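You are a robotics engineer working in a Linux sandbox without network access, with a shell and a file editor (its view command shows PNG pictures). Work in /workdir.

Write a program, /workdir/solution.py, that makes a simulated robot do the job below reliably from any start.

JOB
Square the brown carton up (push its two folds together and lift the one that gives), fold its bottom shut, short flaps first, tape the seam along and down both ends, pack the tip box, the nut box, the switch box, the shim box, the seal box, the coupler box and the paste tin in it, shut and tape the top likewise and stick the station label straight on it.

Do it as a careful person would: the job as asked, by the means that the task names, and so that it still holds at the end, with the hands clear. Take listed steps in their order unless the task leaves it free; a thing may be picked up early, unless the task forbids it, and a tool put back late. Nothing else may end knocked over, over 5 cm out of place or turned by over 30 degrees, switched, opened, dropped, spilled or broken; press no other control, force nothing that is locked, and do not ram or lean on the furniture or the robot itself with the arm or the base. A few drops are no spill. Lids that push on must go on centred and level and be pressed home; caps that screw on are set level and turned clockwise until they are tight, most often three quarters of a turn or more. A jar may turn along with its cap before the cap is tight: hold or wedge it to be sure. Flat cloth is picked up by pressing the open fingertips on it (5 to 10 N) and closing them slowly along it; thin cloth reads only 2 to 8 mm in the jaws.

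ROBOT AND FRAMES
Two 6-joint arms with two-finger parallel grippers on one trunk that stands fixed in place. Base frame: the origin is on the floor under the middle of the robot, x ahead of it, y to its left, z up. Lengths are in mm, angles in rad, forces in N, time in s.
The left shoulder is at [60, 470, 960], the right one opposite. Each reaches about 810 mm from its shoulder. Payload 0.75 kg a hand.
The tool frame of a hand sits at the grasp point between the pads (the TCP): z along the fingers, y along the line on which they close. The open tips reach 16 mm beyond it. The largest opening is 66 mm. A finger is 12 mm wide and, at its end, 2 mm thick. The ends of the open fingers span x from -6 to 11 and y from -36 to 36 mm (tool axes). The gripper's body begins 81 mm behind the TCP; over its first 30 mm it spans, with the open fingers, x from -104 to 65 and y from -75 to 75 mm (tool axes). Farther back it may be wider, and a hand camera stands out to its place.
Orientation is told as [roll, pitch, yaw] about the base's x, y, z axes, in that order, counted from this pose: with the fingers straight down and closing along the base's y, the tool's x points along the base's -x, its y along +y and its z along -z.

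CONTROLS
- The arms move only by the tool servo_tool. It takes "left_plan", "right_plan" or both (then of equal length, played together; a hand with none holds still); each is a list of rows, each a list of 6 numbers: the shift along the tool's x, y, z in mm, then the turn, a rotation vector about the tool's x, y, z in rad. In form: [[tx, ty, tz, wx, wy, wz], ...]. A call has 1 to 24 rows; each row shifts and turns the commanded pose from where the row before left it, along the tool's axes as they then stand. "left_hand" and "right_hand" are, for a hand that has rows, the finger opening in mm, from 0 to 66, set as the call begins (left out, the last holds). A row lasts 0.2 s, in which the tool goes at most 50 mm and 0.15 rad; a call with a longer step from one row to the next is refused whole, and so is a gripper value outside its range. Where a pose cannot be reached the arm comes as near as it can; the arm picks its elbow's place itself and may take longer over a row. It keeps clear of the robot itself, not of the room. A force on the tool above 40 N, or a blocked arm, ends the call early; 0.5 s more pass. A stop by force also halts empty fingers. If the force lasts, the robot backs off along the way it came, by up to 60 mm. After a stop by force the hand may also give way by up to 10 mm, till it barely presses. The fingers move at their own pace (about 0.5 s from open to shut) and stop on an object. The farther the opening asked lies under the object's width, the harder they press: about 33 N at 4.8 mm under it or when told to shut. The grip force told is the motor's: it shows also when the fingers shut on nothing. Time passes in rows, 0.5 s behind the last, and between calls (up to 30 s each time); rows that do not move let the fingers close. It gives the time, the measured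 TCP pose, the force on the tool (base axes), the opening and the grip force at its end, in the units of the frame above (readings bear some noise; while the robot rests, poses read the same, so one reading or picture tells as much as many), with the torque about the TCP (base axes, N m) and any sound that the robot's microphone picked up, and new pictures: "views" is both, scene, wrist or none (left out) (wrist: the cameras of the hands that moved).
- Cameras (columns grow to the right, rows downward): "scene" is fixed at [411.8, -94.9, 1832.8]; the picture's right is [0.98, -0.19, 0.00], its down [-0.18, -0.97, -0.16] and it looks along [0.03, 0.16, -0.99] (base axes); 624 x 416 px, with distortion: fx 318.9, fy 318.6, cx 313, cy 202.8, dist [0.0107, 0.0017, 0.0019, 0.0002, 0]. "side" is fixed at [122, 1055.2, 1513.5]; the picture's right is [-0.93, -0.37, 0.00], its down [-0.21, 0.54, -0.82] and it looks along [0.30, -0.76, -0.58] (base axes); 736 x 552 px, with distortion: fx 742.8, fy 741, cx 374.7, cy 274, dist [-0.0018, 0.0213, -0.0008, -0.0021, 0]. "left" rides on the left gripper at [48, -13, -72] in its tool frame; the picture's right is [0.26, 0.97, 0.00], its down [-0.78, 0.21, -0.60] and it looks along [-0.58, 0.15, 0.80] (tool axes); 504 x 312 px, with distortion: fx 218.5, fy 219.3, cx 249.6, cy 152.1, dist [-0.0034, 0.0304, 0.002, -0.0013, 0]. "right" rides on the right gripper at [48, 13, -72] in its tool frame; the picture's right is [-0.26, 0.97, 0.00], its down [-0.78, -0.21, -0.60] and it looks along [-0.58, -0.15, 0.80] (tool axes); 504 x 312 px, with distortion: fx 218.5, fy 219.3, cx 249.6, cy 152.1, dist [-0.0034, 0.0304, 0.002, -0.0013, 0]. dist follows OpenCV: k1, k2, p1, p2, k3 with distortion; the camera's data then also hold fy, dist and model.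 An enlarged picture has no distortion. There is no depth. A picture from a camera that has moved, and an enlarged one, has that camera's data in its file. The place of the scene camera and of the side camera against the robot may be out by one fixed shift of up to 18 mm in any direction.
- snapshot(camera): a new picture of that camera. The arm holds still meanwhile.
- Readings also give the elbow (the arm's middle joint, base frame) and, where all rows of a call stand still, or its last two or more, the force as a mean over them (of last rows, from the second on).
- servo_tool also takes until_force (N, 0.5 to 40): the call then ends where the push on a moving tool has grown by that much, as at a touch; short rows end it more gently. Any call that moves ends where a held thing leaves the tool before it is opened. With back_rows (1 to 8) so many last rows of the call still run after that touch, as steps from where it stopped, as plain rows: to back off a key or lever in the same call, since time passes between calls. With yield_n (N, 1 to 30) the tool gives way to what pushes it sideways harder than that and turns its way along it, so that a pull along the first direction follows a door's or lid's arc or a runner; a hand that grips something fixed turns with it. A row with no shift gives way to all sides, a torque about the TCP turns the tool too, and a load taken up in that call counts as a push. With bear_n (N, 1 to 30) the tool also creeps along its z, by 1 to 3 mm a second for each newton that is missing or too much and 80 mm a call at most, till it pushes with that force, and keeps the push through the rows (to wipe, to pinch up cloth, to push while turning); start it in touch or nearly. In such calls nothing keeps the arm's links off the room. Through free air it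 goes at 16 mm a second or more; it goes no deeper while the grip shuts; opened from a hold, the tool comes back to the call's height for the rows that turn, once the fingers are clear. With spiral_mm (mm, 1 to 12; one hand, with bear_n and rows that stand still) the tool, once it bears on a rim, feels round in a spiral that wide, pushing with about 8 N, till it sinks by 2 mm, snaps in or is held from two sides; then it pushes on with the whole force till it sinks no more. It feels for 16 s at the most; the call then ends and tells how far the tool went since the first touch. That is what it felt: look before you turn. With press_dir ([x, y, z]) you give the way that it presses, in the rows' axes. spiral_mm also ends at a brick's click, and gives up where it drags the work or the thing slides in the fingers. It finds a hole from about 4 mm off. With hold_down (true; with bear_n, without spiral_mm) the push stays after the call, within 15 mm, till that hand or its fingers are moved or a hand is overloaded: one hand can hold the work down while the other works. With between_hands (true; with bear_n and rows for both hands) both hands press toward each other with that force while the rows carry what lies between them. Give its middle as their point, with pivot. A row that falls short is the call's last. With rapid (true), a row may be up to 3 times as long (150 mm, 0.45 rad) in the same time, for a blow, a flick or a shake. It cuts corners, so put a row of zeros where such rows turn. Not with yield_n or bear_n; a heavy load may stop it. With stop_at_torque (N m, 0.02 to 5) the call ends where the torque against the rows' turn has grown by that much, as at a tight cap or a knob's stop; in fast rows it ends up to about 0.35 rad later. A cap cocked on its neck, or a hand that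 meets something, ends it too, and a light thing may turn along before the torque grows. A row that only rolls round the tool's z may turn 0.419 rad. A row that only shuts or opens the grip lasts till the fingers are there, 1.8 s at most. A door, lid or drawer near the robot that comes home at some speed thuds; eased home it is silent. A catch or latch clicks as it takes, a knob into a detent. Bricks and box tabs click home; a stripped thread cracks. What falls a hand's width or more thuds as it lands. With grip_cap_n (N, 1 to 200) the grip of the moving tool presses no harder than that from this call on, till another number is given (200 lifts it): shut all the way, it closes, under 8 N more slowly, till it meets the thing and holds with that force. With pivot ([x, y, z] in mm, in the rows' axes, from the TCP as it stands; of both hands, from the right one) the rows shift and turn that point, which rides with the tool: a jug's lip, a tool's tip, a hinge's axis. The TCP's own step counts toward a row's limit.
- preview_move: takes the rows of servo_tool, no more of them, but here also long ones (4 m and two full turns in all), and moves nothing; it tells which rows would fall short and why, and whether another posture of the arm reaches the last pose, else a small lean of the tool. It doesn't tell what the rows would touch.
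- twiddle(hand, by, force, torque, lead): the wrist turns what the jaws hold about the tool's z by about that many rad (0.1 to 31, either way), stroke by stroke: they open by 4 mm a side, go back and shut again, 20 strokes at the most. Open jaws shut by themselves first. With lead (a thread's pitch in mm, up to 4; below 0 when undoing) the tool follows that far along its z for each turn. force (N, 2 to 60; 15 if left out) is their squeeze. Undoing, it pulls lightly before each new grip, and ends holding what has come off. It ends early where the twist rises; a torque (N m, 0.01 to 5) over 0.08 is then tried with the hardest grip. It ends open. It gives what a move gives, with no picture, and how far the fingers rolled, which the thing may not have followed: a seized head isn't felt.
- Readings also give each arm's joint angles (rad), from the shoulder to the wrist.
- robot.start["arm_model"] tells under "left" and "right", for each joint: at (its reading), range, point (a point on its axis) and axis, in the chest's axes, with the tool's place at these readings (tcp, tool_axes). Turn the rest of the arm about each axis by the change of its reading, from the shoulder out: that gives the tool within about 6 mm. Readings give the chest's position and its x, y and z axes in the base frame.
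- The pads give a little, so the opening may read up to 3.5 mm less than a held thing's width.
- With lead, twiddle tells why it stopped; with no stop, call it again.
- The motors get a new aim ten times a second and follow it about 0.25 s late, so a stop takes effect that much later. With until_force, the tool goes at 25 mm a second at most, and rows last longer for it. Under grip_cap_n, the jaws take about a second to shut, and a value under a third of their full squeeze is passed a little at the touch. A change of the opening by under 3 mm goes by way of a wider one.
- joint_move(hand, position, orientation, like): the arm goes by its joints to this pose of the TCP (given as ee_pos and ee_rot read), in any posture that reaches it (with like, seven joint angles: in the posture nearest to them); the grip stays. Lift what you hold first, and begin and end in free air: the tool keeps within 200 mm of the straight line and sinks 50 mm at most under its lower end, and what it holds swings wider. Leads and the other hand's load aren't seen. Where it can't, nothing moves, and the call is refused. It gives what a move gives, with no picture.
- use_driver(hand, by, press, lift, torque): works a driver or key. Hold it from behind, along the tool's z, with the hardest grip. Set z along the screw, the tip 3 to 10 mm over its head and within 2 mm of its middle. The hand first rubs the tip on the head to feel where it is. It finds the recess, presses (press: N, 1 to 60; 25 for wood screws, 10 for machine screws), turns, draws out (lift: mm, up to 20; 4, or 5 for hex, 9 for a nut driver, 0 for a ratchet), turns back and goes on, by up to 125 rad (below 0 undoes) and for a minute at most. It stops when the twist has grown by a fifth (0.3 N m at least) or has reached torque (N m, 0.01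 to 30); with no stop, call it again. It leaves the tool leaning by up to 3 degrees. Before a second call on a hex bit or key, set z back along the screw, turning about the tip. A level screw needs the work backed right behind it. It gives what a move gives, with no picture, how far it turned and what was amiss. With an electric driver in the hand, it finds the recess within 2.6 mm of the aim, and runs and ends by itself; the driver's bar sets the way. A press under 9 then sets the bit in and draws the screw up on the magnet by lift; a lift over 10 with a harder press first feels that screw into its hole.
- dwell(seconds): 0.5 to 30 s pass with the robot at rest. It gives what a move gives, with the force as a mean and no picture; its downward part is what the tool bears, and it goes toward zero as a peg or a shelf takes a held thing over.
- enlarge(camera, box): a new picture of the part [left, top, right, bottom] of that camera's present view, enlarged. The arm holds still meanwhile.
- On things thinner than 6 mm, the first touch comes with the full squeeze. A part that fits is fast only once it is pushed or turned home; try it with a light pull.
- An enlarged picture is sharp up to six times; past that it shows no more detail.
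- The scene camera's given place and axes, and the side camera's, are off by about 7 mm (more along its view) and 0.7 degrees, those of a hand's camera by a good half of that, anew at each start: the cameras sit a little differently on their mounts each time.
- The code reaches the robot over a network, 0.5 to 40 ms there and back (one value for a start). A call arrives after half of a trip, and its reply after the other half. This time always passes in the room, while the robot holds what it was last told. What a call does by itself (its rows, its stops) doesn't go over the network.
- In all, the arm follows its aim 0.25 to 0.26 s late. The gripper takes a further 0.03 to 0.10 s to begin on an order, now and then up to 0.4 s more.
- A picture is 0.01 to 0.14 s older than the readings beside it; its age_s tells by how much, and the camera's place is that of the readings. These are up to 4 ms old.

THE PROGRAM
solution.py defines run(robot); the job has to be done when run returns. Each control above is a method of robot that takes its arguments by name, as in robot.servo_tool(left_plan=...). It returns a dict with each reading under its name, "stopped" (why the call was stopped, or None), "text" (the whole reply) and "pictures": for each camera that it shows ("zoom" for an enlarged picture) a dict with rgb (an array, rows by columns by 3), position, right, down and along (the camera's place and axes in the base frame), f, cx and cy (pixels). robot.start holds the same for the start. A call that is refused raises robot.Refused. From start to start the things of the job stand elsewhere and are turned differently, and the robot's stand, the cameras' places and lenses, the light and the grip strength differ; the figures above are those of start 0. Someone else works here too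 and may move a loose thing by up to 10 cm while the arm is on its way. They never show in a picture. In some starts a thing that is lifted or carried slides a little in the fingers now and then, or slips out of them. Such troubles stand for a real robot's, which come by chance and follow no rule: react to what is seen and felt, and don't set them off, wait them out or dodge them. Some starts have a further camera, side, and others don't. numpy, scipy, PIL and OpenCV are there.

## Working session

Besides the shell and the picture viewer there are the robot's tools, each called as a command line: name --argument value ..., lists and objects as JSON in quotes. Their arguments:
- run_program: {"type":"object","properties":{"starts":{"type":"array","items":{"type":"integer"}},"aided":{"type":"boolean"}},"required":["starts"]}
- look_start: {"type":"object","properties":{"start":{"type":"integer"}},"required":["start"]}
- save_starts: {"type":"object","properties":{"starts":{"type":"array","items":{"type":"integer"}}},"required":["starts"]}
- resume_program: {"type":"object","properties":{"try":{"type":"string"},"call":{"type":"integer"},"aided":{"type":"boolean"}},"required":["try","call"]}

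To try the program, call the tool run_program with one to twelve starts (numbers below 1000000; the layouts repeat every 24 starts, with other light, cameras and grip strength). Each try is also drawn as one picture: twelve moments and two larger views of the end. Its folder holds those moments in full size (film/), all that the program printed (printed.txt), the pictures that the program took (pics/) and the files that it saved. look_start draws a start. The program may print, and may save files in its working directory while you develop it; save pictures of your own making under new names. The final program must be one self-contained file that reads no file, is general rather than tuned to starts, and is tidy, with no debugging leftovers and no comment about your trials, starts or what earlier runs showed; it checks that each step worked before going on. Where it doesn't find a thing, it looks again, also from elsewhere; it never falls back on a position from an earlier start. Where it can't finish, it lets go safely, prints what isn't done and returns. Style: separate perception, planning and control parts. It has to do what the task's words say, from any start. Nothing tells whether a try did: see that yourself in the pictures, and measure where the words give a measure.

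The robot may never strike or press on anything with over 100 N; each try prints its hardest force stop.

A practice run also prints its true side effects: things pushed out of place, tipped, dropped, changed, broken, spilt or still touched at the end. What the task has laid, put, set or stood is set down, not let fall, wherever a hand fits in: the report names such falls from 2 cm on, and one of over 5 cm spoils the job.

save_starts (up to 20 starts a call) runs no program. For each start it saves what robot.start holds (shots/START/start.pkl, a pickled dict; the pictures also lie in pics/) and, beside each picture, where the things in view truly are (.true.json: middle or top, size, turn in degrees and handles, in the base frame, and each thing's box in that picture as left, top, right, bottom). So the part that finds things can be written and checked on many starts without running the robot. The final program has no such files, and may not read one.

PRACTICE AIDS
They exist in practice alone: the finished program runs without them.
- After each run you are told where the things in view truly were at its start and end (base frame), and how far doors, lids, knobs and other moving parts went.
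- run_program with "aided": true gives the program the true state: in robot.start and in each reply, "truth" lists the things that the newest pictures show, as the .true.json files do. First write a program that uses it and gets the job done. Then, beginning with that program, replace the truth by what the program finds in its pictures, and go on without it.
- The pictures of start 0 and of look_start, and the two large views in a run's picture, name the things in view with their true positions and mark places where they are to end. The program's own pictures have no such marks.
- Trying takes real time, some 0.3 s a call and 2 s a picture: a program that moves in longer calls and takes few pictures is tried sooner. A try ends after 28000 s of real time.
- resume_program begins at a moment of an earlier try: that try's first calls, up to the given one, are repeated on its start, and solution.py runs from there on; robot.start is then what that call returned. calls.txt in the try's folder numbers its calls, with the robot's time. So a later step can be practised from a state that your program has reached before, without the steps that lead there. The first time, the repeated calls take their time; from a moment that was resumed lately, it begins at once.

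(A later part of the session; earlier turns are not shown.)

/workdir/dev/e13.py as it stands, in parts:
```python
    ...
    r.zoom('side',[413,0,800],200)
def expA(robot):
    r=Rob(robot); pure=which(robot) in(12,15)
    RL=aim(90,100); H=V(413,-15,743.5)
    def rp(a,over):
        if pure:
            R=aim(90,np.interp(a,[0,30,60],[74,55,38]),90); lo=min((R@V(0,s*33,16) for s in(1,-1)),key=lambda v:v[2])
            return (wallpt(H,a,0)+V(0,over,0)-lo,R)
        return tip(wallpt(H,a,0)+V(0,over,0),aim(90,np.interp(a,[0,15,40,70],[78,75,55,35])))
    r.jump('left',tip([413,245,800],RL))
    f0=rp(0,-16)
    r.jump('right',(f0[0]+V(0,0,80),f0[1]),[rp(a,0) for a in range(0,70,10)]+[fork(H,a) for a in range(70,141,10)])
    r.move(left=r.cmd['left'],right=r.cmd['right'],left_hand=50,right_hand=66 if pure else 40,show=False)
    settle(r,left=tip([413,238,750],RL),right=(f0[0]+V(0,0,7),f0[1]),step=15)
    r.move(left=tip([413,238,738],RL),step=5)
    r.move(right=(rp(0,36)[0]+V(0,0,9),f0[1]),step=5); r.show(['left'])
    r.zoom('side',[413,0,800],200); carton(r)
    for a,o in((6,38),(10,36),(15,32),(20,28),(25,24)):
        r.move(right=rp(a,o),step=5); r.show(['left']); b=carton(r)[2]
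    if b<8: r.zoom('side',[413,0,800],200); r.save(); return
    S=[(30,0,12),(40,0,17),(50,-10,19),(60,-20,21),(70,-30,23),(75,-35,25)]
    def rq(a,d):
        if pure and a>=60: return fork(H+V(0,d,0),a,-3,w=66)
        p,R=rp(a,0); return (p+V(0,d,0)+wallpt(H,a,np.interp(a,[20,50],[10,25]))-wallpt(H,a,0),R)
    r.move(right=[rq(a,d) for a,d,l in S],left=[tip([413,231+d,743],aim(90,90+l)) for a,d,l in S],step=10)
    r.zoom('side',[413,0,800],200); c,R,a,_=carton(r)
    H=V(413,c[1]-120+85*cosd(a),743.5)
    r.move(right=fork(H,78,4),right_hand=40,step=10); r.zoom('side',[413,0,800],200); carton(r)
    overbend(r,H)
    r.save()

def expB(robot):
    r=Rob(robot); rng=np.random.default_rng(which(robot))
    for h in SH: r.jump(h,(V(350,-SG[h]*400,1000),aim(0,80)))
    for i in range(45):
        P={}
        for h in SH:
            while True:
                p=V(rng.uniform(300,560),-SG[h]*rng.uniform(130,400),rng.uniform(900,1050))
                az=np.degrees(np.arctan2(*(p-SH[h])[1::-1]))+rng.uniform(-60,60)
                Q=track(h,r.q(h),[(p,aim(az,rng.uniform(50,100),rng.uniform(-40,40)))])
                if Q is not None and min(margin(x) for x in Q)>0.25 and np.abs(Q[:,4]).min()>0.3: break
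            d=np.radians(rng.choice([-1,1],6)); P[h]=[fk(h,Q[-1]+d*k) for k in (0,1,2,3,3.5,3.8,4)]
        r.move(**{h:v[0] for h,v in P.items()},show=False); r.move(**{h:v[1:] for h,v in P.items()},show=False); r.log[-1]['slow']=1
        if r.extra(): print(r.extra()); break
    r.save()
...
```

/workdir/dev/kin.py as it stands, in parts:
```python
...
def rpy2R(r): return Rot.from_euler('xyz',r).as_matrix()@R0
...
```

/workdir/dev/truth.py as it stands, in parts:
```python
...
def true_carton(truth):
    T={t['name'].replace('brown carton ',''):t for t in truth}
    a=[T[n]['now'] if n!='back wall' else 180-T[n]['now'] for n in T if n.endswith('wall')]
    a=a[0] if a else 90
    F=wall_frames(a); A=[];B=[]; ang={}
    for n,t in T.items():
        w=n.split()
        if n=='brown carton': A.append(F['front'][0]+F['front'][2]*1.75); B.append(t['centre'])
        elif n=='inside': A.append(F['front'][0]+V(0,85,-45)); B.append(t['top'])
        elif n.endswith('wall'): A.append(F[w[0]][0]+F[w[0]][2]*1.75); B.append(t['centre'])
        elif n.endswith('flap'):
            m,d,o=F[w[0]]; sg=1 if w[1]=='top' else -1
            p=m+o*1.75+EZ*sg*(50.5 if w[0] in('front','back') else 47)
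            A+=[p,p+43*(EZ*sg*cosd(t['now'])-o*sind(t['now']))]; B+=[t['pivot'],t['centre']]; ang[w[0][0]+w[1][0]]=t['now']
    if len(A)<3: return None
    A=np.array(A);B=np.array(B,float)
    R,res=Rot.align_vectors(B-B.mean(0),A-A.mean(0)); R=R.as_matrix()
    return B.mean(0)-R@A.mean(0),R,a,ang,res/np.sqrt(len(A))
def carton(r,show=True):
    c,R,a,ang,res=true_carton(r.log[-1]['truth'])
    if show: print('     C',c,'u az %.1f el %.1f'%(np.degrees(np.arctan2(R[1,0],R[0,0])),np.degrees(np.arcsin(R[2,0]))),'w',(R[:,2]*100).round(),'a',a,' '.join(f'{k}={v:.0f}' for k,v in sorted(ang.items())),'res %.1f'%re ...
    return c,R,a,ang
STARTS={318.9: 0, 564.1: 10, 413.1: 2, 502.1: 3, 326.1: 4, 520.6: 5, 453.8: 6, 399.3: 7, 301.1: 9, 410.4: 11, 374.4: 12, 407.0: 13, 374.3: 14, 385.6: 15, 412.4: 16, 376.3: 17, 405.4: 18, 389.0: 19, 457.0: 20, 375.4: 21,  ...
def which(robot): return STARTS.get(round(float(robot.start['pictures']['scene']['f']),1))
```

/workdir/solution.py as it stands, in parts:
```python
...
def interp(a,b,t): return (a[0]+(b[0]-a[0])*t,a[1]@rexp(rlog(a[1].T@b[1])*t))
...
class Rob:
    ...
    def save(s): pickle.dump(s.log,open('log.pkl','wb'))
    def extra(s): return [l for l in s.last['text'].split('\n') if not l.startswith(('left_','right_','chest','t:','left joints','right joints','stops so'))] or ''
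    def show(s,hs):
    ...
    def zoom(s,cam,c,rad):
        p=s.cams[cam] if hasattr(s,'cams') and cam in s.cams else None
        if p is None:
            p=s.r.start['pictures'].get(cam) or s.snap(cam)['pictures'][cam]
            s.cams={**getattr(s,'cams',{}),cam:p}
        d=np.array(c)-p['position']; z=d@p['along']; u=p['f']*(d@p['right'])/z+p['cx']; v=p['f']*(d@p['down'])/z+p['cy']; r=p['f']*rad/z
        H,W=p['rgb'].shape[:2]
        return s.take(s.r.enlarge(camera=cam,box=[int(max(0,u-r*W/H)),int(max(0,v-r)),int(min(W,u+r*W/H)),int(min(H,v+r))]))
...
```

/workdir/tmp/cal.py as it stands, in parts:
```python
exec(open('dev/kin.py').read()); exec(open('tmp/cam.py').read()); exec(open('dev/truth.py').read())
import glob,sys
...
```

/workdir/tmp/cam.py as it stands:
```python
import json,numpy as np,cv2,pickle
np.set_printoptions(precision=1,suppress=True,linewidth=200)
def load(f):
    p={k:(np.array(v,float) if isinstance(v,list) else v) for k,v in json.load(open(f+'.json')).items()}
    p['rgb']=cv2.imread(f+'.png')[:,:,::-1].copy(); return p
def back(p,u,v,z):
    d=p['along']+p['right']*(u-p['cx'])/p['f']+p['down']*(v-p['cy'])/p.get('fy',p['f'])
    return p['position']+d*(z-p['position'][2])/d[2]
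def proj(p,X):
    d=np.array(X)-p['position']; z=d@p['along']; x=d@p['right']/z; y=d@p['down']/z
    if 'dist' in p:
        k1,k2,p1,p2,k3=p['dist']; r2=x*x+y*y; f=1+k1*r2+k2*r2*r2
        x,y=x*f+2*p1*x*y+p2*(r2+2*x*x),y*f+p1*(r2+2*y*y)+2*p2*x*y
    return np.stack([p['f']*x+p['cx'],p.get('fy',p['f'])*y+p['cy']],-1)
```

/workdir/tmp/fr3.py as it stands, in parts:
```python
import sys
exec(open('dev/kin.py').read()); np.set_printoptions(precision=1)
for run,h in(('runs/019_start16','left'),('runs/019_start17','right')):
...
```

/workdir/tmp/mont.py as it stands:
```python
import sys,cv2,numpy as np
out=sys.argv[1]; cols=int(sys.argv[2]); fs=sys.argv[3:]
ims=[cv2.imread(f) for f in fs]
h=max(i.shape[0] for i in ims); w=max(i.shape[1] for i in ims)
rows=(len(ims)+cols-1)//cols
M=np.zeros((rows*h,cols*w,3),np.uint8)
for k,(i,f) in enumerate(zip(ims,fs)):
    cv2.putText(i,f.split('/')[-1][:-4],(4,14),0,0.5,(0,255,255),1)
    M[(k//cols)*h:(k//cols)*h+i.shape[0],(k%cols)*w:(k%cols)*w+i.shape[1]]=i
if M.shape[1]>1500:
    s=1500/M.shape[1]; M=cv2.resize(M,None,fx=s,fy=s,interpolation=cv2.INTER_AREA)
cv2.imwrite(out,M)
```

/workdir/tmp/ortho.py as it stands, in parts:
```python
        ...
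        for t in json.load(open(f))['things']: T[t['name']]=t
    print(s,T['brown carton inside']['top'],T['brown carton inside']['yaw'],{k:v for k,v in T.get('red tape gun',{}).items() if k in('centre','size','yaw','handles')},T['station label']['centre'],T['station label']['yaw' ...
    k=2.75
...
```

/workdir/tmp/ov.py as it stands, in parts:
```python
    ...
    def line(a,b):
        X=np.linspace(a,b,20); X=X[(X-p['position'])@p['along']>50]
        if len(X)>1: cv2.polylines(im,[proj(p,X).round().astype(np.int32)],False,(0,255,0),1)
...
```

```bash
cd /workdir
mkdir -p src; cat > src/geo.py <<'E'
"""Erects a flat carton, tapes its bottom, packs it, tapes its top and labels it.

Parts, in this order: geometry, control, perception, planning, the job's steps.
Lengths are in mm and angles in degrees, except joint angles (rad).
A pose is a pair (place, axes) in the base frame.
"""
import itertools

import cv2
import numpy as np
from scipy.ndimage import map_coordinates
from scipy.optimize import least_squares
from scipy.spatial.transform import Rotation

# ---------------------------------------------------------------------------
# Geometry
# ---------------------------------------------------------------------------

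EX, EY, EZ = np.eye(3)
HANDS = ('left', 'right')
TOOL_DOWN = np.diag([-1.0, 1.0, -1.0])
TIP = 16.0
TABLE = 740.0


def vec(*values):
    return np.array(values, float)


def unit(v):
    return np.asarray(v, float) / np.linalg.norm(v, axis=-1, keepdims=True)


def sind(angle):
    return np.sin(np.radians(angle))


def cosd(angle):
    return np.cos(np.radians(angle))


def heading(angle):
    return vec(cosd(angle), sind(angle), 0)


def azimuth(v):
    return float(np.degrees(np.arctan2(v[1], v[0])))


def wrap(angle, period=360.0):
    return (angle + period / 2) % period - period / 2


def rot_exp(w):
    return cv2.Rodrigues(np.array(w, float))[0]


def rot_log(axes):
    return Rotation.from_matrix(axes).as_rotvec()


def turn(axis, angle):
    return rot_exp(unit(axis) * np.radians(angle))


def aim(toward, down, roll=0.0):
    """Tool axes with the fingers pointing to an azimuth and so far below level; roll 0 has the jaws level."""
    return turn(EZ, toward) @ turn(EY, 90 + down) @ turn(EZ, roll)


def tip_at(place, axes, point=(0, 0, TIP)):
    """The tool pose that has the given point of the hand at that place."""
    return np.asarray(place, float) - axes @ np.asarray(point, float), axes


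def shifted(pose, by):
    return pose[0] + np.asarray(by, float), pose[1]


def compose(a, b):
    return a[0] + a[1] @ b[0], a[1] @ b[1]


def inverse(pose):
    return -pose[1].T @ pose[0], pose[1].T


def blend(a, b, share):
    return a[0] + (b[0] - a[0]) * share, a[1] @ rot_exp(rot_log(a[1].T @ b[1]) * share)


def gap(a, b):
    """Distance (mm) and turn (rad) between two poses."""
    return np.linalg.norm(b[0] - a[0]), np.arccos(np.clip((np.trace(a[1].T @ b[1]) - 1) / 2, -1, 1))


E
cat > src/ctl.py <<'E'
# ---------------------------------------------------------------------------
# Control
# ---------------------------------------------------------------------------

class Failed(Exception):
    """A step cannot be done, or its check says that it did not work."""


class Arm:
    """One arm: its kinematics, its measured errors and the state of its command."""

    UPPER, FORE, HAND, BEND = 305.94, 300.0, 199.7, 0.1974
    LOW = vec(-3.054, -1.815, 0.2, -3.054, -1.832, -3.054)
    HIGH = vec(3.054, 1.221, 3.106, 3.054, 2.199, 3.054)

    def __init__(self, name):
        self.name = name
        self.sign = 1.0 if name == 'right' else -1.0
        self.shoulder = vec(60, -470 * self.sign, 960)
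        self.zero = np.zeros(6)     # true joint angles minus their readings
        self.base = np.zeros(3)     # true place of the shoulder minus its given one
        self.load = 0.0             # kg in the hand
        self.joints = self.goal = self.command = self.reading = None
        self.lead = np.zeros(6)     # how far the command runs ahead of the goal
        self.opening = self.force = None

    def read(self, reply):
        name = self.name
        self.joints = np.delete(np.array(reply[name + '_joint angles'], float), 2)
        self.reading = (vec(*reply[name + '_ee_pos']),
                        Rotation.from_euler('xyz', reply[name + '_ee_rot']).as_matrix() @ TOOL_DOWN)
        self.opening = reply[name + '_grip_width']
        self.force = vec(*reply[name + '_wrist_force'])

    def commanded(self, pose):
        """Takes note that the robot has set its command to this pose by itself."""
        self.command, self.goal, self.lead = pose, self.joints, np.zeros(6)

    def chain(self, q):
        """Elbow, wrist, TCP, tool axes and the joints' axes for the given angles."""
        waist = rot_exp(EZ * self.sign * q[0])
        elbow = self.shoulder + waist @ vec(np.sin(q[1] + self.BEND), 0, np.cos(q[1] + self.BEND)) * self.UPPER
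        fore = waist @ rot_exp(EY * (q[1] + q[2])) @ rot_exp(EZ * self.sign * q[3])
        wrist = elbow + fore[:, 2] * self.FORE
        axes = fore @ rot_exp(EY * q[4]) @ rot_exp(EZ * self.sign * q[5])
        hinges = np.array([EZ * self.sign, waist[:, 1], waist[:, 1], fore[:, 2] * self.sign, fore[:, 1],
                           axes[:, 2] * self.sign])
        return elbow, wrist, wrist + axes[:, 2] * self.HAND, axes, hinges

    def pose_at(self, joints):
        """Where the tool truly is at these readings."""
        place, axes = self.chain(joints + self.zero)[2:4]
        return place + self.base, axes

    @property
    def pose(self):
        return self.pose_at(self.joints)

    @property
    def target(self):
        return self.pose_at(self.goal)

    @property
    def tip(self):
        place, axes = self.pose
        return place + axes[:, 2] * TIP

    @property
    def give(self):
        """How far the tool is held off its target."""
        return self.pose[0] - self.target[0]

    def postures(self, pose):
        """The joint readings, for both ways of the wrist, that bring the tool truly to this pose."""
        reach = pose[0] - self.base - pose[1][:, 2] * self.HAND - self.shoulder
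        cosine = (reach @ reach - self.UPPER ** 2 - self.FORE ** 2) / (2 * self.UPPER * self.FORE)
        if abs(cosine) > 1:
            return []
        waist, bend = np.arctan2(reach[1], reach[0]), np.arccos(cosine)
        lean = (np.arctan2(np.hypot(reach[0], reach[1]), reach[2])
                - np.arctan2(self.FORE * np.sin(bend), self.UPPER + self.FORE * cosine))
        m = (rot_exp(EZ * waist) @ rot_exp(EY * (lean + bend))).T @ pose[1]
        pitch, s = np.arccos(np.clip(m[2, 2], -1, 1)), self.sign
        return [vec(s * waist, lean - self.BEND, bend + self.BEND, s * np.arctan2(k * m[1, 2], k * m[0, 2]),
                    k * pitch, s * np.arctan2(k * m[2, 1], -k * m[2, 0])) - self.zero for k in (1, -1)]

    def nearest(self, pose, joints):
        options = [joints + wrap(q - joints, 2 * np.pi) for q in self.postures(pose)]
        return min(options, key=lambda q: np.abs(q - joints).sum(), default=None)

    def slack(self, joints):
        """The least room (rad) that the joints have to their limits."""
        return min((joints - self.LOW).min(), (self.HIGH - joints).min())

    def trace(self, joints, poses, step=25.0):
        """The joints along straight lines through the poses, or None where the arm cannot follow."""
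        track, here = [joints], self.pose_at(joints)
        for pose in poses:
            distance, angle = gap(here, pose)
            count = int(max(distance, angle * 200) / step) + 1
            for i in range(1, count + 1):
                joints = self.nearest(blend(here, pose, i / count), joints)
                if joints is None or self.slack(joints) < 0.02:
                    return None
                track.append(joints)
            here = pose
        return np.array(track)

    def lead_range(self, joints):
        """The lead that carries each joint backward and forward against its friction and its sag."""
        elbow, wrist, place, axes, hinges = self.chain(joints)
        masses = ((0.8, (self.shoulder + elbow) / 2, 1), (0.75, (elbow + wrist) / 2, 2),
                  (0.8, wrist + axes @ vec(-15, 0, 70), 5), (self.load, place + axes[:, 2] * 40, 5))
        pivots = np.array([self.shoulder, self.shoulder, elbow, wrist, wrist, wrist])
        torques = [np.cross(centre - pivots, hinges)[:, 2] * mass * 0.00981 * (np.arange(6) <= last)
                   for mass, centre, last in masses]
        torque = sum(torques)
        sag = torque * vec(0, 0.155, 0.15, 0.5, 0.5, 0)
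        friction = 0.15 + np.abs(torque) * vec(0, 0.095, 0.09, 0, 0, 0)
        return np.radians(-sag - friction), np.radians(-sag + friction)

    def row_to(self, pose):
        """The servo row that takes the tool on to this pose."""
        joints = self.nearest(pose, self.goal)
        if joints is None:
            raise Failed(f'the {self.name} hand cannot reach {pose[0].round()}')
        self.lead = np.clip(self.lead + 15 * (joints - self.goal), *self.lead_range(joints))
        self.goal = joints
        before, self.command = self.command, self.chain(joints + self.lead)[2:4]
        distance, angle = gap(before, self.command)
        self.command = blend(before, self.command, 1 / max(1, distance / 49.5, angle / 0.148))
        shift, axes = compose(inverse(before), self.command)
        return [float(v) for v in (*shift, *rot_log(axes))]


class Rig:
    """Both arms: smooth moves along true poses, with the joints' friction made up for."""

    def __init__(self, robot):
        self.robot = robot
        self.arms = {name: Arm(name) for name in HANDS}
        self.left, self.right = self.arms.values()
        self.note(robot.start)
        for arm in self.arms.values():
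            arm.commanded(arm.reading)

    def note(self, reply):
        for arm in self.arms.values():
            arm.read(reply)
        return reply

    def swing(self, arm, joints):
        """Takes an arm by its joints to the given readings."""
        pose = arm.chain(joints)[2:4]
        angles = Rotation.from_matrix(pose[1] @ TOOL_DOWN).as_euler('xyz')
        reply = self.note(self.robot.joint_move(hand=arm.name, position=pose[0].tolist(), orientation=angles.tolist(),
                                                like=np.insert(joints, 2, 0).tolist()))
        arm.commanded(arm.reading if reply['stopped'] else pose)

    def move(self, left=None, right=None, speed=170.0, wait=0, **options):
        """Moves the hands together through a pose or a list of poses each. Tells whether it went unhindered."""
        paths = {arm: [arm.target] + (poses if isinstance(poses, list) else [poses])
                 for arm, poses in ((self.left, left), (self.right, right)) if poses is not None}
        legs = np.max([[max(d, a * 280, 1e-3) for d, a in map(gap, path, path[1:])] for path in paths.values()], 0)
        marks = np.interp(self.pace(legs.sum(), speed * 0.2), np.cumsum([0, *legs]), np.arange(len(legs) + 1))
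        marks = np.append(marks, [len(legs)] * wait)
        for part in np.array_split(marks, -(-len(marks) // 24)):
            steps = [(k, mark - k) for mark in part for k in [min(int(mark), len(legs) - 1)]]
            plans = {arm.name + '_plan': [arm.row_to(blend(path[k], path[k + 1], share)) for k, share in steps]
                     for arm, path in paths.items()}
            reply = self.note(self.robot.servo_tool(**plans, **options))
            if reply['stopped'] or 'out of reach' in reply['text']:
                for arm in paths:
                    arm.commanded(arm.reading)
                return False
        return True

    @staticmethod
    def pace(length, step):
        """Distances along a way, one for each row, that start and end gently."""
        for count in itertools.count(1):
            index = np.arange(count)
            steps = np.minimum(step, np.minimum(8.0 * 2.0 ** np.minimum(index, 4), 2.5 ** np.minimum(count - index, 5)))
            if steps.sum() >= length:
                return np.cumsum(steps) * length / steps.sum()

    def go(self, arm, poses, opening=None, **options):
        if opening is not None:
            options[arm.name + '_hand'] = float(opening)
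        return self.move(**{arm.name: poses}, **options)

    def grip(self, arm, opening, **options):
        return self.go(arm, arm.target, opening, wait=2, **options)


E
cat > dev/dbg.py <<'E'
import pickle
np.set_printoptions(precision=1,suppress=True,linewidth=200)
V=vec; Rot=Rotation; rot=turn; tip=tip_at
class Spy:
    "wraps the robot: keeps truth and a log"
    def __init__(s,robot):
        s.r=robot; s.Refused=robot.Refused; s.log=[]; s.T={}; s.truth=[]; s.cams={}; s.n=0
        s.start=robot.start if 't' in robot.start else s.dwell(seconds=0.5)
        s.take(s.start)
    def take(s,res):
        if res.get('truth'): s.truth=res['truth']
        for t in res.get('truth',[]): s.T[t['name'].replace('brown carton ','')]=t
        s.log.append({k:v for k,v in res.items() if k!='pictures'})
        x=[l for l in res['text'].split('\n') if l and not l.startswith(('left_','right_','chest','t:','left joints','right joints','stops so'))]
        if x and 't' in res and len(s.log)>1: print('  !!',s.n,str(x)[:230])
        return res
    def __getattr__(s,k):
        def f(**a): s.n+=1; return s.take(getattr(s.r,k)(**a))
        return f
    def save(s): pickle.dump(s.log,open('log.pkl','wb'))
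    def zoom(s,c,rad,cam='side'):
        if cam not in s.cams: s.cams[cam]=s.r.start.get('pictures',{}).get(cam) or s.snapshot(camera=cam)['pictures'][cam]
        p=s.cams[cam]
        d=np.array(c)-p['position']; z=d@p['along']; u=p['f']*(d@p['right'])/z+p['cx']; v=p['f']*(d@p['down'])/z+p['cy']; r=p['f']*rad/z
        H,W=p['rgb'].shape[:2]
        return s.enlarge(camera=cam,box=[int(max(0,u-r*W/H)),int(max(0,v-r)),int(min(W,u+r*W/H)),int(min(H,v+r))])
    def carton(s,show=True):
        c,R,a,ang,res=true_carton(s.truth)
        if show: print('     C',c,'u az %.1f el %.1f'%(azimuth(R[:,0]),np.degrees(np.arcsin(R[2,0]))),'w',(R[:,2]*100).round(),'a',a,' '.join(f'{k}={v:.0f}' for k,v in sorted(ang.items())))
        return c,R,a,ang
def show(rig,*hs):
    for h in hs:
        a=rig.arms[{'l':'left','r':'right'}[h]]; print(f'#{rig.robot.n}',h,'tip',a.tip,'give',a.give,'F',a.force,'g',a.opening)
def jump(rig,arm,pose,then=(),branch=None):
    best=[]
    for k,q in enumerate(arm.postures(pose)):
        Q=arm.trace(q,list(then))
        if Q is not None and branch in(None,k) and arm.slack(Q)>0: best.append((min(0.2,arm.slack(Q))-0.005*np.abs(q-arm.joints).sum(),q))
    rig.swing(arm,max(best,key=lambda b:b[0])[1])
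E
cat > mx <<'E'
#!/bin/bash
cat src/geo.py src/ctl.py dev/dbg.py dev/truth.py "${@/#/dev/}" > solution.py
E
chmod +x mx; cat > dev/e14.py <<'E'
def wallpt(H,a,s,deep=0):
    return H+V(0,-cosd(a),sind(a))*(170-s)+V(0,-sind(a),-cosd(a))*(3.5-deep)
def fork(H,a,press=0,back=0,w=40):
    down=np.interp(a,[0,30,60,90,140],[62,50,38,45,62]); R=aim(90,down,90)
    lo=R@V(0,-w/2,16); hi=R@V(0,w/2,16)
    if lo[2]>hi[2]: lo,hi=hi,lo
    s=min(np.interp(a,[0,20,60,70],[4,8,20,60]),((hi-lo)[2]-3.5*cosd(a)-3.5)/max(sind(a),0.1))
    return (wallpt(H,a,s+press)-lo-R[:,2]*back,R)
def run(robot):
    s=Spy(robot); r=Rig(s); L,Rr=r.left,r.right
    RL=aim(90,104); H=V(413,-15,743.5)
    jump(r,L,tip([413,238,820],RL))
    f0=shifted(fork(H,0),V(0,0,5))
    jump(r,Rr,shifted(f0,V(0,-14,80)),[fork(H,a) for a in range(0,141,10)])
    r.move(left=tip([413,238,760],RL),right=shifted(f0,V(0,-14,20)),left_hand=50,right_hand=40); show(r,'l','r')
    r.move(left=tip([413,238,740],RL),right=shifted(f0,V(0,-14,0)),speed=40); show(r,'l','r')
    r.move(right=shifted(f0,V(0,16,2)),speed=40); show(r,'r'); s.carton()
    H=H+V(0,8,0)
    for o in (10,25,40,55,70):
        r.move(right=shifted(fork(H,14),V(0,o,0)),speed=50); show(r,'l','r'); a=s.carton()[2]
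        if a>8: break
    s.zoom([413,0,800],200)
    if a<8: return
    S=[(30,0,14),(40,0,17),(50,-10,19),(60,-20,21),(70,-30,23),(75,-35,25)]
    r.move(right=[fork(H+V(0,d+4,0),a,(a>65)*3) for a,d,l in S],left=[tip([413,238+d,743],aim(90,90+l)) for a,d,l in S],speed=60); show(r,'l','r')
    s.zoom([413,0,800],200); c,R,a,_=s.carton()
    H=V(413,c[1]-120+85*cosd(a),743.5); print(H)
    r.move(left=[tip([413,H[1]+265,780],RL),tip([413,350,900],RL)]); s.carton()
    for amax in (125,135,145):
        a=s.carton(False)[2]
        if a<50: return
        if amax>125: r.move(right=[fork(H,a,back=25),fork(H,a,3)])
        r.move(right=[fork(H,b,3) for b in np.linspace(a,amax,8)],speed=70); show(r,'r'); s.zoom([413,0,800],200); s.carton()
        r.move(right=[fork(H,b,0) for b in np.linspace(amax,90,6)],speed=70); s.carton()
        r.move(right=fork(H,90,back=80),speed=50); s.carton()
    s.zoom([413,0,800],200)
    s.save()
E
./mx e14.py
```

```text
(no output)
```

run_program --starts '[13]' --aided true

```text
start 13: the program ran to its end; ended at 15 s after 11 calls; force stops 0; side effects: spares left is still touched; picture: runs/020_start13/film.png
truly, at the start (base frame, mm): brown carton middle [413.0, 105.0, 742.0], turned -90.0 degrees; tip box middle [298.0, 305.0, 756.0], turned -87.0 degrees; brown carton inside top [368.0, 105.0, 828.0], turned -90.0 degrees; nut box middle [298.0, 410.0, 758.0], turned -94.0 degrees; switch box middle [378.0, 305.0, 754.0], turned -92.0 degrees; shim box middle [378.0, 410.0, 751.0], turned -85.0 degrees; seal box middle [458.0, 305.0, 755.0], turned -88.0 degrees; coupler box middle [458.0, 410.0, 755.0], turned -93.0 degrees; paste tin middle [538.0, 330.0, 757.0], turned -90.0 degrees; station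 label middle [403.0, -445.0, 815.0], turned -90.0 degrees; brown carton back bottom flap middle [319.0, -65.0, 752.0], turned to 0.0 degrees (shut 90.0, open 0.0); brown carton front bottom flap middle [319.0, 105.0, 742.0], turned to 0.0 degrees (shut 90.0, open 0.0); brown carton left bottom flap middle [323.0, 140.0, 749.0], turned to 0.0 degrees (shut 90.0, open 0.0); brown carton back wall middle [413.0, -65.0, 752.0], turned to 178.0 degrees (shut 90.0, open 0.0); brown carton left wall middle [413.0, 140.0, 749.0], turned to 2.0 degrees (shut 90.0, open 0.0); brown carton back top flap middle [507.0, -65.0, 752.0], turned to 0.0 degrees (shut 90.0, open 0.0)
truly, at the end (base frame, mm): brown carton middle [414.0, 108.0, 746.0], turned -91.0 degrees; tip box middle [298.0, 305.0, 756.0], turned -87.0 degrees; brown carton inside top [370.0, 105.0, 833.0], turned -91.0 degrees; nut box middle [298.0, 410.0, 758.0], turned -94.0 degrees; switch box middle [378.0, 305.0, 754.0], turned -92.0 degrees; shim box middle [378.0, 410.0, 751.0], turned -85.0 degrees; seal box middle [458.0, 305.0, 755.0], turned -88.0 degrees; coupler box middle [458.0, 410.0, 755.0], turned -93.0 degrees; paste tin middle [538.0, 330.0, 757.0], turned -90.0 degrees; station label middle [403.0, -445.0, 815.0], turned -90.0 degrees; brown carton back wall middle [412.0, -63.0, 750.0], turned to 178.0 degrees (shut 90.0, open 0.0); brown carton left wall middle [415.0, 142.0, 754.0], turned to 2.0 degrees (shut 90.0, open 0.0); brown carton back top flap middle [506.0, -64.0, 750.0], turned to 0.0 degrees (shut 90.0, open 0.0); brown carton back bottom flap middle [318.0, -61.0, 750.0], turned to 0.0 degrees (shut 90.0, open 0.0); brown carton left bottom flap middle [325.0, 144.0, 754.0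], turned to 0.0 degrees (shut 90.0, open 0.0); brown carton left top flap middle [505.0, 141.0, 754.0], turned to 0.0 degrees (shut 90.0, open 0.0)
truly, parts that move: brown carton back bottom flap turns from 90 (shut) to 0 (open) degrees: 0 at the start, 0 to 0 on the way, 0 at the end; brown carton front bottom flap turns from 90 (shut) to 0 (open) degrees: 0 at the start, 0 to 0 on the way, 0 at the end; brown carton left bottom flap turns from 90 (shut) to 0 (open) degrees: 0 at the start, 0 to 0 on the way, 0 at the end; brown carton back wall turns from 90 (shut) to 0 (open) degrees: 178 at the start, 178 to 178 on the way, 178 at the end; brown carton left wall turns from 90 (shut) to 0 (open) degrees: 2 at the start, 2 to 2 on the way, 2 at the end; brown carton back top flap turns from 90 (shut) to 0 (open) degrees: 0 at the start, 0 to 0 on the way, 0 at the end; brown carton left top flap turns from 90 (shut) to 0 (open) degrees: 0 at the start, 0 to 0 on the way, 0 at the end; brown carton front top flap turns from 90 (shut) to 0 (open) degrees: 0 at the start, 0 to 0 on the way, 0 at the end
#3 l tip [412.6 238.2 757.7] give [-0.3  0.1 -2.3] F [-0.6  0.3  3.4] g 50.0
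#3 r tip [ 413.  -178.3  773.2] give [ 0.1 -0.9 -1.2] F [1.9 0.9 3.5] g 40.1
#4 l tip [414.5 236.8 741.6] give [ 1.4 -1.2  1.6] F [-1.5  2.5  5.6] g 50.0
#4 r tip [ 412.3 -169.3  763.4] give [-0.8  7.9  8.9] F [-10.1  -3.4  17. ] g 39.0
#5 r tip [ 415.8 -150.9  757.2] give [ 2.6 -3.5  0.8] F [-7.2 -6.1  5.8] g 40.1
     C [413.3  22.5 748.2] u az 89.3 el 1.9 w [100.  -1.  -0.] a 2.0 bt=0 lb=0 lt=0
#6 l tip [414.5 236.8 741.6] give [ 1.4 -1.2  1.6] F [-2.3  2.   9.7] g 49.6
#6 r tip [ 412.6 -139.8  789.2] give [-0.3 -0.3 -1.5] F [ 6.6  3.4 -5.1] g 40.1
     C [413.2  22.5 748.1] u az 89.2 el 1.9 w [100.  -1.  -0.] a 2.0 bb=0 bt=0 lb=0 lt=0
#7 l tip [414.5 236.5 741.6] give [ 1.4 -1.4  1.6] F [-3.3  2.2  8.9] g 49.6
#7 r tip [ 411.9 -124.9  789.7] give [-1.  -0.3 -1. ] F [-6.2 -3.5  2.2] g 40.1
     C [413.2  22.5 748.1] u az 89.2 el 1.9 w [100.  -1.  -0.] a 2.0 bb=0 bt=0 lb=0 lt=0
#8 l tip [414.5 236.5 741.6] give [ 1.4 -1.4  1.6] F [-3.9  2.9  7.9] g 49.6
#8 r tip [ 413.  -110.5  790. ] give [ 0.  -0.9 -0.6] F [-7.  -4.4  1.9] g 40.1
     C [413.2  22.5 748.1] u az 89.2 el 1.9 w [100.  -1.  -0.] a 2.0 bb=0 bt=0 lb=0 lt=0
#9 l tip [414.5 236.5 741.6] give [ 1.4 -1.4  1.6] F [-3.8  1.6  8.5] g 49.6
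#9 r tip [411.9 -94.6 790.2] give [-1.   0.  -0.4] F [-6.1 -4.9  3.2] g 40.1
     C [413.2  22.5 748.1] u az 89.2 el 1.9 w [100.  -1.  -0.] a 2.0 bb=0 bt=0 lb=0 lt=0
#10 l tip [414.5 236.5 741.6] give [ 1.4 -1.4  1.6] F [-3.   2.3  8.4] g 49.6
#10 r tip [414.9 -79.9 790.5] give [ 1.9 -0.3 -0.1] F [-6.  -5.4  1.9] g 40.1
     C [413.2  22.5 748.1] u az 89.2 el 1.9 w [100.  -1.  -0.] a 2.0 bb=0 bt=0 lb=0 lt=0
```

```bash
cd /workdir && ./sh
```

```text
23:12
runs/020_start13
```

View /workdir/tmp/a.png

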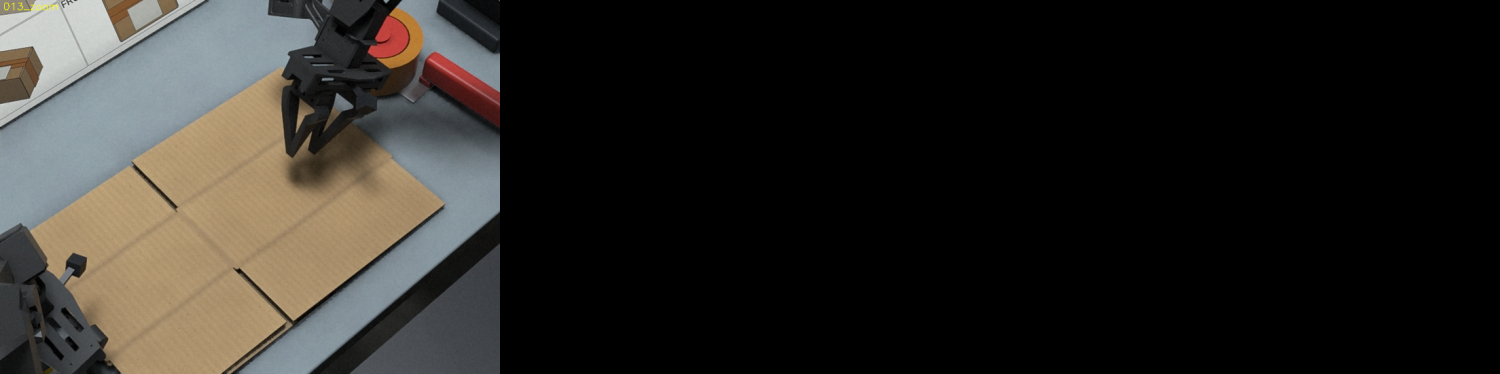

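```bash
cd /workdir && python3 - <<'E'
s=open('dev/e14.py').read()
a=s.index("    f0=shifted"); b=s.index("    r.move(left=[tip([413,H[1]+265")
s=s[:a]+'''    def rp(a,over,s=0): return tip(wallpt(H,a,s)+V(np.interp(a,[0,30,70],[-25,-25,-25]),over,0),aim(90,np.interp(a,[0,15,40,70],[76,70,55,35])))
    f0=shifted(rp(0,-6),V(0,0,6))
    jump(r,Rr,shifted(f0,V(0,-8,130)),[rp(a,0) for a in range(0,70,10)]+[fork(H,a) for a in range(70,141,10)])
    r.move(left=tip([400,238,760],RL),right=shifted(f0,V(0,-8,100)),left_hand=60,right_hand=0); show(r,'l','r')
    r.move(left=tip([400,238,739],RL),right=shifted(f0,V(0,-8,0)),speed=60); show(r,'l','r')
    r.move(right=shifted(f0,V(0,22,0)),speed=40); show(r,'r'); s.carton()
    H=H+V(0,8,0)
    for o in (10,20,30,40,55):
        r.move(right=rp(14,o),speed=50); show(r,'l','r'); a=s.carton()[2]
        if a>8: break
    s.zoom([413,0,800],200)
    if a<8: return
    S=[(30,0,14),(40,0,17),(50,-10,19),(60,-20,21),(70,-30,23),(75,-35,25)]
    r.move(right=[rp(a,d,np.interp(a,[20,50],[10,22])) for a,d,l in S],left=[tip([400,238+d,744],aim(90,90+l)) for a,d,l in S],speed=60); show(r,'l','r')
    s.zoom([413,0,800],200); c,R,a,_=s.carton()
    H=V(c[0]-5,c[1]-120+85*cosd(a),743.5); print(H)
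    r.move(right=fork(H,78,2),right_hand=40,speed=100); show(r,'l','r'); s.zoom([413,0,800],200); s.carton()
'''+s[b:]
s=s.replace('def run(','def expA(')+'''
def expB(robot):
    s=Spy(robot); r=Rig(s); A=r.right; p=V(400,-200,1050); d=unit(p-robot.start['pictures']['scene']['position'])
    r.go(A,(V(380,-100,1050),A.pose[1]))
    z=unit(np.cross(d,np.cross(heading(60),d)))
    for R,w in((np.column_stack([d,np.cross(z,d),z]),66),(np.column_stack([d,np.cross(z,d),z]),0),(np.column_stack([-d,-np.cross(z,d),z]),30),(np.column_stack([np.cross(d,z),d,z]),30)):
        jump(r,A,(p,R)); r.grip(A,w); s.zoom(p-z*90,150,'scene')
    s.save()
def run(robot): (expA if which(robot)==13 else expB)(robot)
'''
open('dev/e14.py','w').write(s)
E
./mx e14.py
```

```text
(no output)
```

run_program --starts '[13,12]' --aided true

```text
start 13: the program ran to its end; ended at 16 s after 11 calls; force stops 0; side effects: spares is still touched; spares right is still touched; spares back is still touched; spares left is still touched; spares switch is still touched; picture: runs/021_start13/film.png
truly, at the start (base frame, mm): brown carton middle [413.0, 105.0, 742.0], turned -90.0 degrees; tip box middle [298.0, 305.0, 756.0], turned -87.0 degrees; brown carton inside top [368.0, 105.0, 828.0], turned -90.0 degrees; nut box middle [298.0, 410.0, 758.0], turned -94.0 degrees; switch box middle [378.0, 305.0, 754.0], turned -92.0 degrees; shim box middle [378.0, 410.0, 751.0], turned -85.0 degrees; seal box middle [458.0, 305.0, 755.0], turned -88.0 degrees; coupler box middle [458.0, 410.0, 755.0], turned -93.0 degrees; paste tin middle [538.0, 330.0, 757.0], turned -90.0 degrees; station label middle [403.0, -445.0, 815.0], turned -90.0 degrees; brown carton back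 bottom flap middle [319.0, -65.0, 752.0], turned to 0.0 degrees (shut 90.0, open 0.0); brown carton front bottom flap middle [319.0, 105.0, 742.0], turned to 0.0 degrees (shut 90.0, open 0.0); brown carton left bottom flap middle [323.0, 140.0, 749.0], turned to 0.0 degrees (shut 90.0, open 0.0); brown carton back wall middle [413.0, -65.0, 752.0], turned to 178.0 degrees (shut 90.0, open 0.0); brown carton left wall middle [413.0, 140.0, 749.0], turned to 2.0 degrees (shut 90.0, open 0.0); brown carton back top flap middle [507.0, -65.0, 752.0], turned to 0.0 degrees (shut 90.0, open 0.0)
truly, at the end (base frame, mm): brown carton middle [431.0, 124.0, 751.0], turned -88.0 degrees; tip box middle [298.0, 305.0, 756.0], turned -87.0 degrees; brown carton inside top [386.0, 128.0, 837.0], turned -88.0 degrees; nut box middle [298.0, 410.0, 758.0], turned -94.0 degrees; switch box middle [378.0, 305.0, 754.0], turned -92.0 degrees; shim box middle [378.0, 410.0, 751.0], turned -85.0 degrees; seal box middle [458.0, 305.0, 755.0], turned -88.0 degrees; coupler box middle [458.0, 410.0, 755.0], turned -93.0 degrees; paste tin middle [538.0, 330.0, 757.0], turned -90.0 degrees; station label middle [403.0, -445.0, 815.0], turned -90.0 degrees; brown carton right wall middle [439.0, -81.0, 769.0], turned to 2.0 degrees (shut 90.0, open 0.0); brown carton left wall middle [429.0, 159.0, 755.0], turned to 2.0 degrees (shut 90.0, open 0.0); brown carton right bottom flap middle [349.0, -84.0, 769.0], turned to -0.0 degrees (shut 90.0, open 0.0); red tape gun middle [431.0, -288.0, 769.0], turned 5.0 degrees; brown carton left bottom flap middle [339.0, 155.0, 755.0], turned to 0.0 degrees (shut 90.0, open 0.0); brown carton back wall middle [438.0, -45.0, 773.0], turned to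 178.0 degrees (shut 90.0, open 0.0)
truly, parts that move: brown carton back bottom flap turns from 90 (shut) to 0 (open) degrees: 0 at the start, 0 to 0 on the way, 0 at the end; brown carton front bottom flap turns from 90 (shut) to 0 (open) degrees: 0 at the start, 0 to 0 on the way, 0 at the end; brown carton left bottom flap turns from 90 (shut) to 0 (open) degrees: 0 at the start, 0 to 0 on the way, 0 at the end; brown carton back wall turns from 90 (shut) to 0 (open) degrees: 178 at the start, 178 to 178 on the way, 178 at the end; brown carton left wall turns from 90 (shut) to 0 (open) degrees: 2 at the start, 2 to 2 on the way, 2 at the end; brown carton back top flap turns from 90 (shut) to 0 (open) degrees: 0 at the start, 0 to 0 on the way, 0 at the end; brown carton left top flap turns from 90 (shut) to 0 (open) degrees: 0 at the start, 0 to 0 on the way, 0 at the end; brown carton front top flap turns from 90 (shut) to 0 (open) degrees: 0 at the start, 0 to 0 on the way, 0 at the end
#3 l tip [400.5 237.4 757.9] give [ 0.4 -0.6 -2.1] F [ 0.9 -0.6  2.5] g 60.0
#3 r tip [ 388.1 -199.3  845.7] give [ 0.1 -0.3 -0.3] F [0.8 0.9 3.8] g 0.0
#4 l tip [399.  237.1 742.4] give [-0.9 -0.9  3.4] F [-11.5   7.4  14.1] g 58.7
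#4 r tip [ 386.3 -200.1  745. ] give [-1.6 -1.  -1. ] F [-1.7 -1.4  3.8] g 0.0
#5 r tip [ 392.8 -181.7  744. ] give [  4.8 -12.4  -1.9] F [ -6.1 -11.4   4.7] g 0.0
     C [416.9  25.3 747.1] u az 89.8 el -0.0 w [100.  -0.  -0.] a 2.0 bb=0 lb=0 lt=0
#6 l tip [404.1 241.1 741.7] give [4.  3.1 2.7] F [-5.5  6.5 11.1] g 60.4
#6 r tip [ 396.6 -178.2  776.8] give [  8.6 -15.2  -4.3] F [ 7.8 -3.2 -5.2] g 0.0
     C [418.9  28.2 763.6] u az 89.9 el -4.7 w [100.  -0.   0.] a 2.0 bb=0 lb=0 lt=0
#7 l tip [405.2 242.8 741.7] give [5.1 4.9 2.7] F [-5.9  8.1 11.7] g 60.4
#7 r tip [ 400.  -175.7  777.1] give [ 11.9 -22.6  -4. ] F [ -7.9 -16.7   2.7] g 0.0
     C [421.6  30.1 763.6] u az 90.3 el -4.7 w [100.   1.   1.] a 2.0 bb=0 lb=0 lt=0
#8 l tip [406.8 245.4 741.6] give [6.7 7.5 2.6] F [-4.5  9.4 12.1] g 60.4
#8 r tip [ 405.9 -173.2  776.2] give [ 17.7 -30.1  -4.9] F [ -7.1 -18.6   2.4] g 0.0
     C [425.5  33.  763.4] u az 90.9 el -4.8 w [100.   2.   0.] a 2.0 bb=0 lb=0 lt=0
#9 l tip [408.  247.4 741.6] give [7.9 9.4 2.6] F [-7.  10.2 14.9] g 60.6
#9 r tip [ 410.4 -170.8  774.4] give [ 22.2 -37.6  -6.7] F [ -7.5 -22.5   3.7] g 0.0
     C [428.5  35.  762.5] u az 91.5 el -4.5 w [100.   3.  -0.] a 2.0 bb=0 lb=0 lt=0
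#10 l tip [410.4 251.4 741.5] give [10.3 13.4  2.5] F [-6.2 11.5 15.9] g 60.6
#10 r tip [ 419.8 -167.2  773.5] give [ 31.5 -48.8  -7.6] F [ -8.  -26.1   4. ] g 0.0
     C [434.2  39.2 762. ] u az 92.4 el -4.2 w [100.   4.  -0.] a 2.0 bb=0 lb=0 lt=0

start 12: the program ran to its end; ended at 17 s after 13 calls; force stops 0; side effects: none; picture: runs/021_start12/film.png
truly, at the start (base frame, mm): brown carton middle [413.0, 105.0, 742.0], turned -90.0 degrees; tip box middle [298.0, 305.0, 756.0], turned -87.0 degrees; brown carton inside top [368.0, 105.0, 828.0], turned -90.0 degrees; nut box middle [298.0, 410.0, 758.0], turned -94.0 degrees; switch box middle [378.0, 305.0, 754.0], turned -92.0 degrees; shim box middle [378.0, 410.0, 751.0], turned -85.0 degrees; seal box middle [458.0, 305.0, 755.0], turned -88.0 degrees; coupler box middle [458.0, 410.0, 755.0], turned -93.0 degrees; paste tin middle [538.0, 330.0, 757.0], turned -90.0 degrees; station label middle [403.0, -445.0, 815.0], turned -90.0 degrees; brown carton back bottom flap middle [319.0, -65.0, 752.0], turned to 0.0 degrees (shut 90.0, open 0.0); brown carton back wall middle [413.0, -65.0, 752.0], turned to 178.0 degrees (shut 90.0, open 0.0); brown carton front bottom flap middle [319.0, 105.0, 742.0], turned to 0.0 degrees (shut 90.0, open 0.0); brown carton left bottom flap middle [323.0, 140.0, 749.0], turned to 0.0 degrees (shut 90.0, open 0.0); brown carton left wall middle [413.0, 140.0, 749.0], turned to 2.0 degrees (shut 90.0, open 0.0); brown carton left top flap middle [503.0, 140.0, 749.0], turned to 0.0 degrees (shut 90.0, open 0.0)
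truly, at the end (base frame, mm): brown carton middle [413.0, 105.0, 742.0], turned -90.0 degrees; tip box middle [298.0, 305.0, 756.0], turned -87.0 degrees; brown carton inside top [368.0, 105.0, 828.0], turned -90.0 degrees; nut box middle [298.0, 410.0, 758.0], turned -94.0 degrees; switch box middle [378.0, 305.0, 754.0], turned -92.0 degrees; shim box middle [378.0, 410.0, 751.0], turned -85.0 degrees; seal box middle [458.0, 305.0, 755.0], turned -88.0 degrees; coupler box middle [458.0, 410.0, 755.0], turned -93.0 degrees; paste tin middle [538.0, 330.0, 757.0], turned -90.0 degrees; station label middle [403.0, -445.0, 815.0], turned -90.0 degrees; red tape gun middle [431.0, -288.0, 769.0], turned 5.0 degrees; brown carton left bottom flap middle [323.0, 140.0, 749.0], turned to 0.0 degrees (shut 90.0, open 0.0); brown carton left wall middle [413.0, 140.0, 749.0], turned to 2.0 degrees (shut 90.0, open 0.0); brown carton back wall middle [413.0, -65.0, 752.0], turned to 178.0 degrees (shut 90.0, open 0.0); brown carton back bottom flap middle [319.0, -65.0, 752.0], turned to 0.0 degrees (shut 90.0, open 0.0); brown carton front bottom flap middle [319.0, 105.0, 742.0], turned to 0.0 degrees (shut 90.0, open 0.0)
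truly, parts that move: brown carton back bottom flap turns from 90 (shut) to 0 (open) degrees: 0 at the start, 0 to 0 on the way, 0 at the end; brown carton back wall turns from 90 (shut) to 0 (open) degrees: 178 at the start, 178 to 178 on the way, 178 at the end; brown carton front bottom flap turns from 90 (shut) to 0 (open) degrees: 0 at the start, 0 to 0 on the way, 0 at the end; brown carton left bottom flap turns from 90 (shut) to 0 (open) degrees: 0 at the start, 0 to 0 on the way, 0 at the end; brown carton left wall turns from 90 (shut) to 0 (open) degrees: 2 at the start, 2 to 2 on the way, 2 at the end; brown carton left top flap turns from 90 (shut) to 0 (open) degrees: 0 at the start, 0 to 0 on the way, 0 at the end; brown carton back top flap turns from 90 (shut) to 0 (open) degrees: 0 at the start, 0 to 0 on the way, 0 at the end
```

```bash
cd /workdir && python3 tmp/mont.py tmp/a.png 3 runs/021_start13/pics/*zoom.png
```

```text
(no output)
```

View /workdir/tmp/a.png

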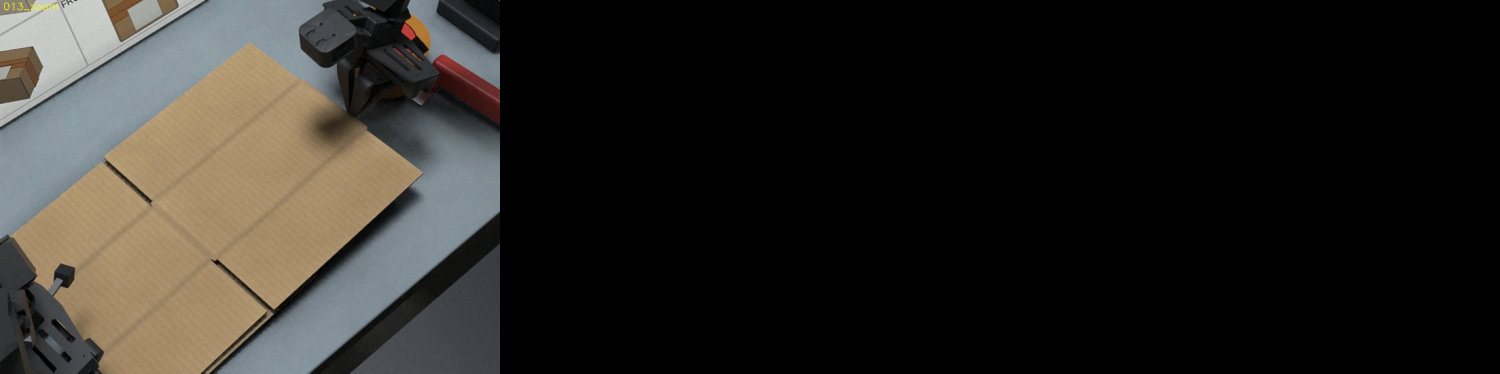

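```bash
cd /workdir && cat > tmp/hand.py <<'E'
exec(open('dev/kin.py').read()); exec(open('tmp/cam.py').read())
import glob
L=pickle.load(open('runs/021_start12/log.pkl','rb'))
E=[L[i-1] for i,e in enumerate(L) if 't' not in e]
for k,(f,e) in enumerate(zip(sorted(glob.glob('runs/021_start12/pics/*zoom.png')),E)):
    p=load(f[:-4]); P=np.array(e['right_ee_pos']); R=rpy2R(e['right_ee_rot'])
    a=R[:,1] if k<3 else R[:,0]; S=2.6
    u,v=np.meshgrid(np.arange(-230,60,1/S),np.arange(-130,130,1/S))
    m=proj(p,P+u[...,None]*R[:,2]+v[...,None]*a).astype(np.float32)
    im=cv2.remap((255*(p['rgb'][:,:,::-1]/255.)**0.6).astype(np.uint8),m[...,0],m[...,1],cv2.INTER_CUBIC)
    for z in range(-220,60,20): cv2.line(im,(int((z+230)*S),0),(int((z+230)*S),999),(0,160,0),1); cv2.putText(im,str(z),(int((z+230)*S),30),0,0.4,(0,0,255))
    for z in range(-120,130,20): cv2.line(im,(0,int((z+130)*S)),(999,int((z+130)*S)),(0,160,0),1); cv2.putText(im,str(z),(700,int((z+130)*S)),0,0.4,(0,0,255))
    cv2.imwrite(f'tmp/o_{k}.png',im)
E
rm tmp/o_*; python3 tmp/hand.py; python3 tmp/mont.py tmp/a.png 2 tmp/o_*.png
```

```text
(no output)
```

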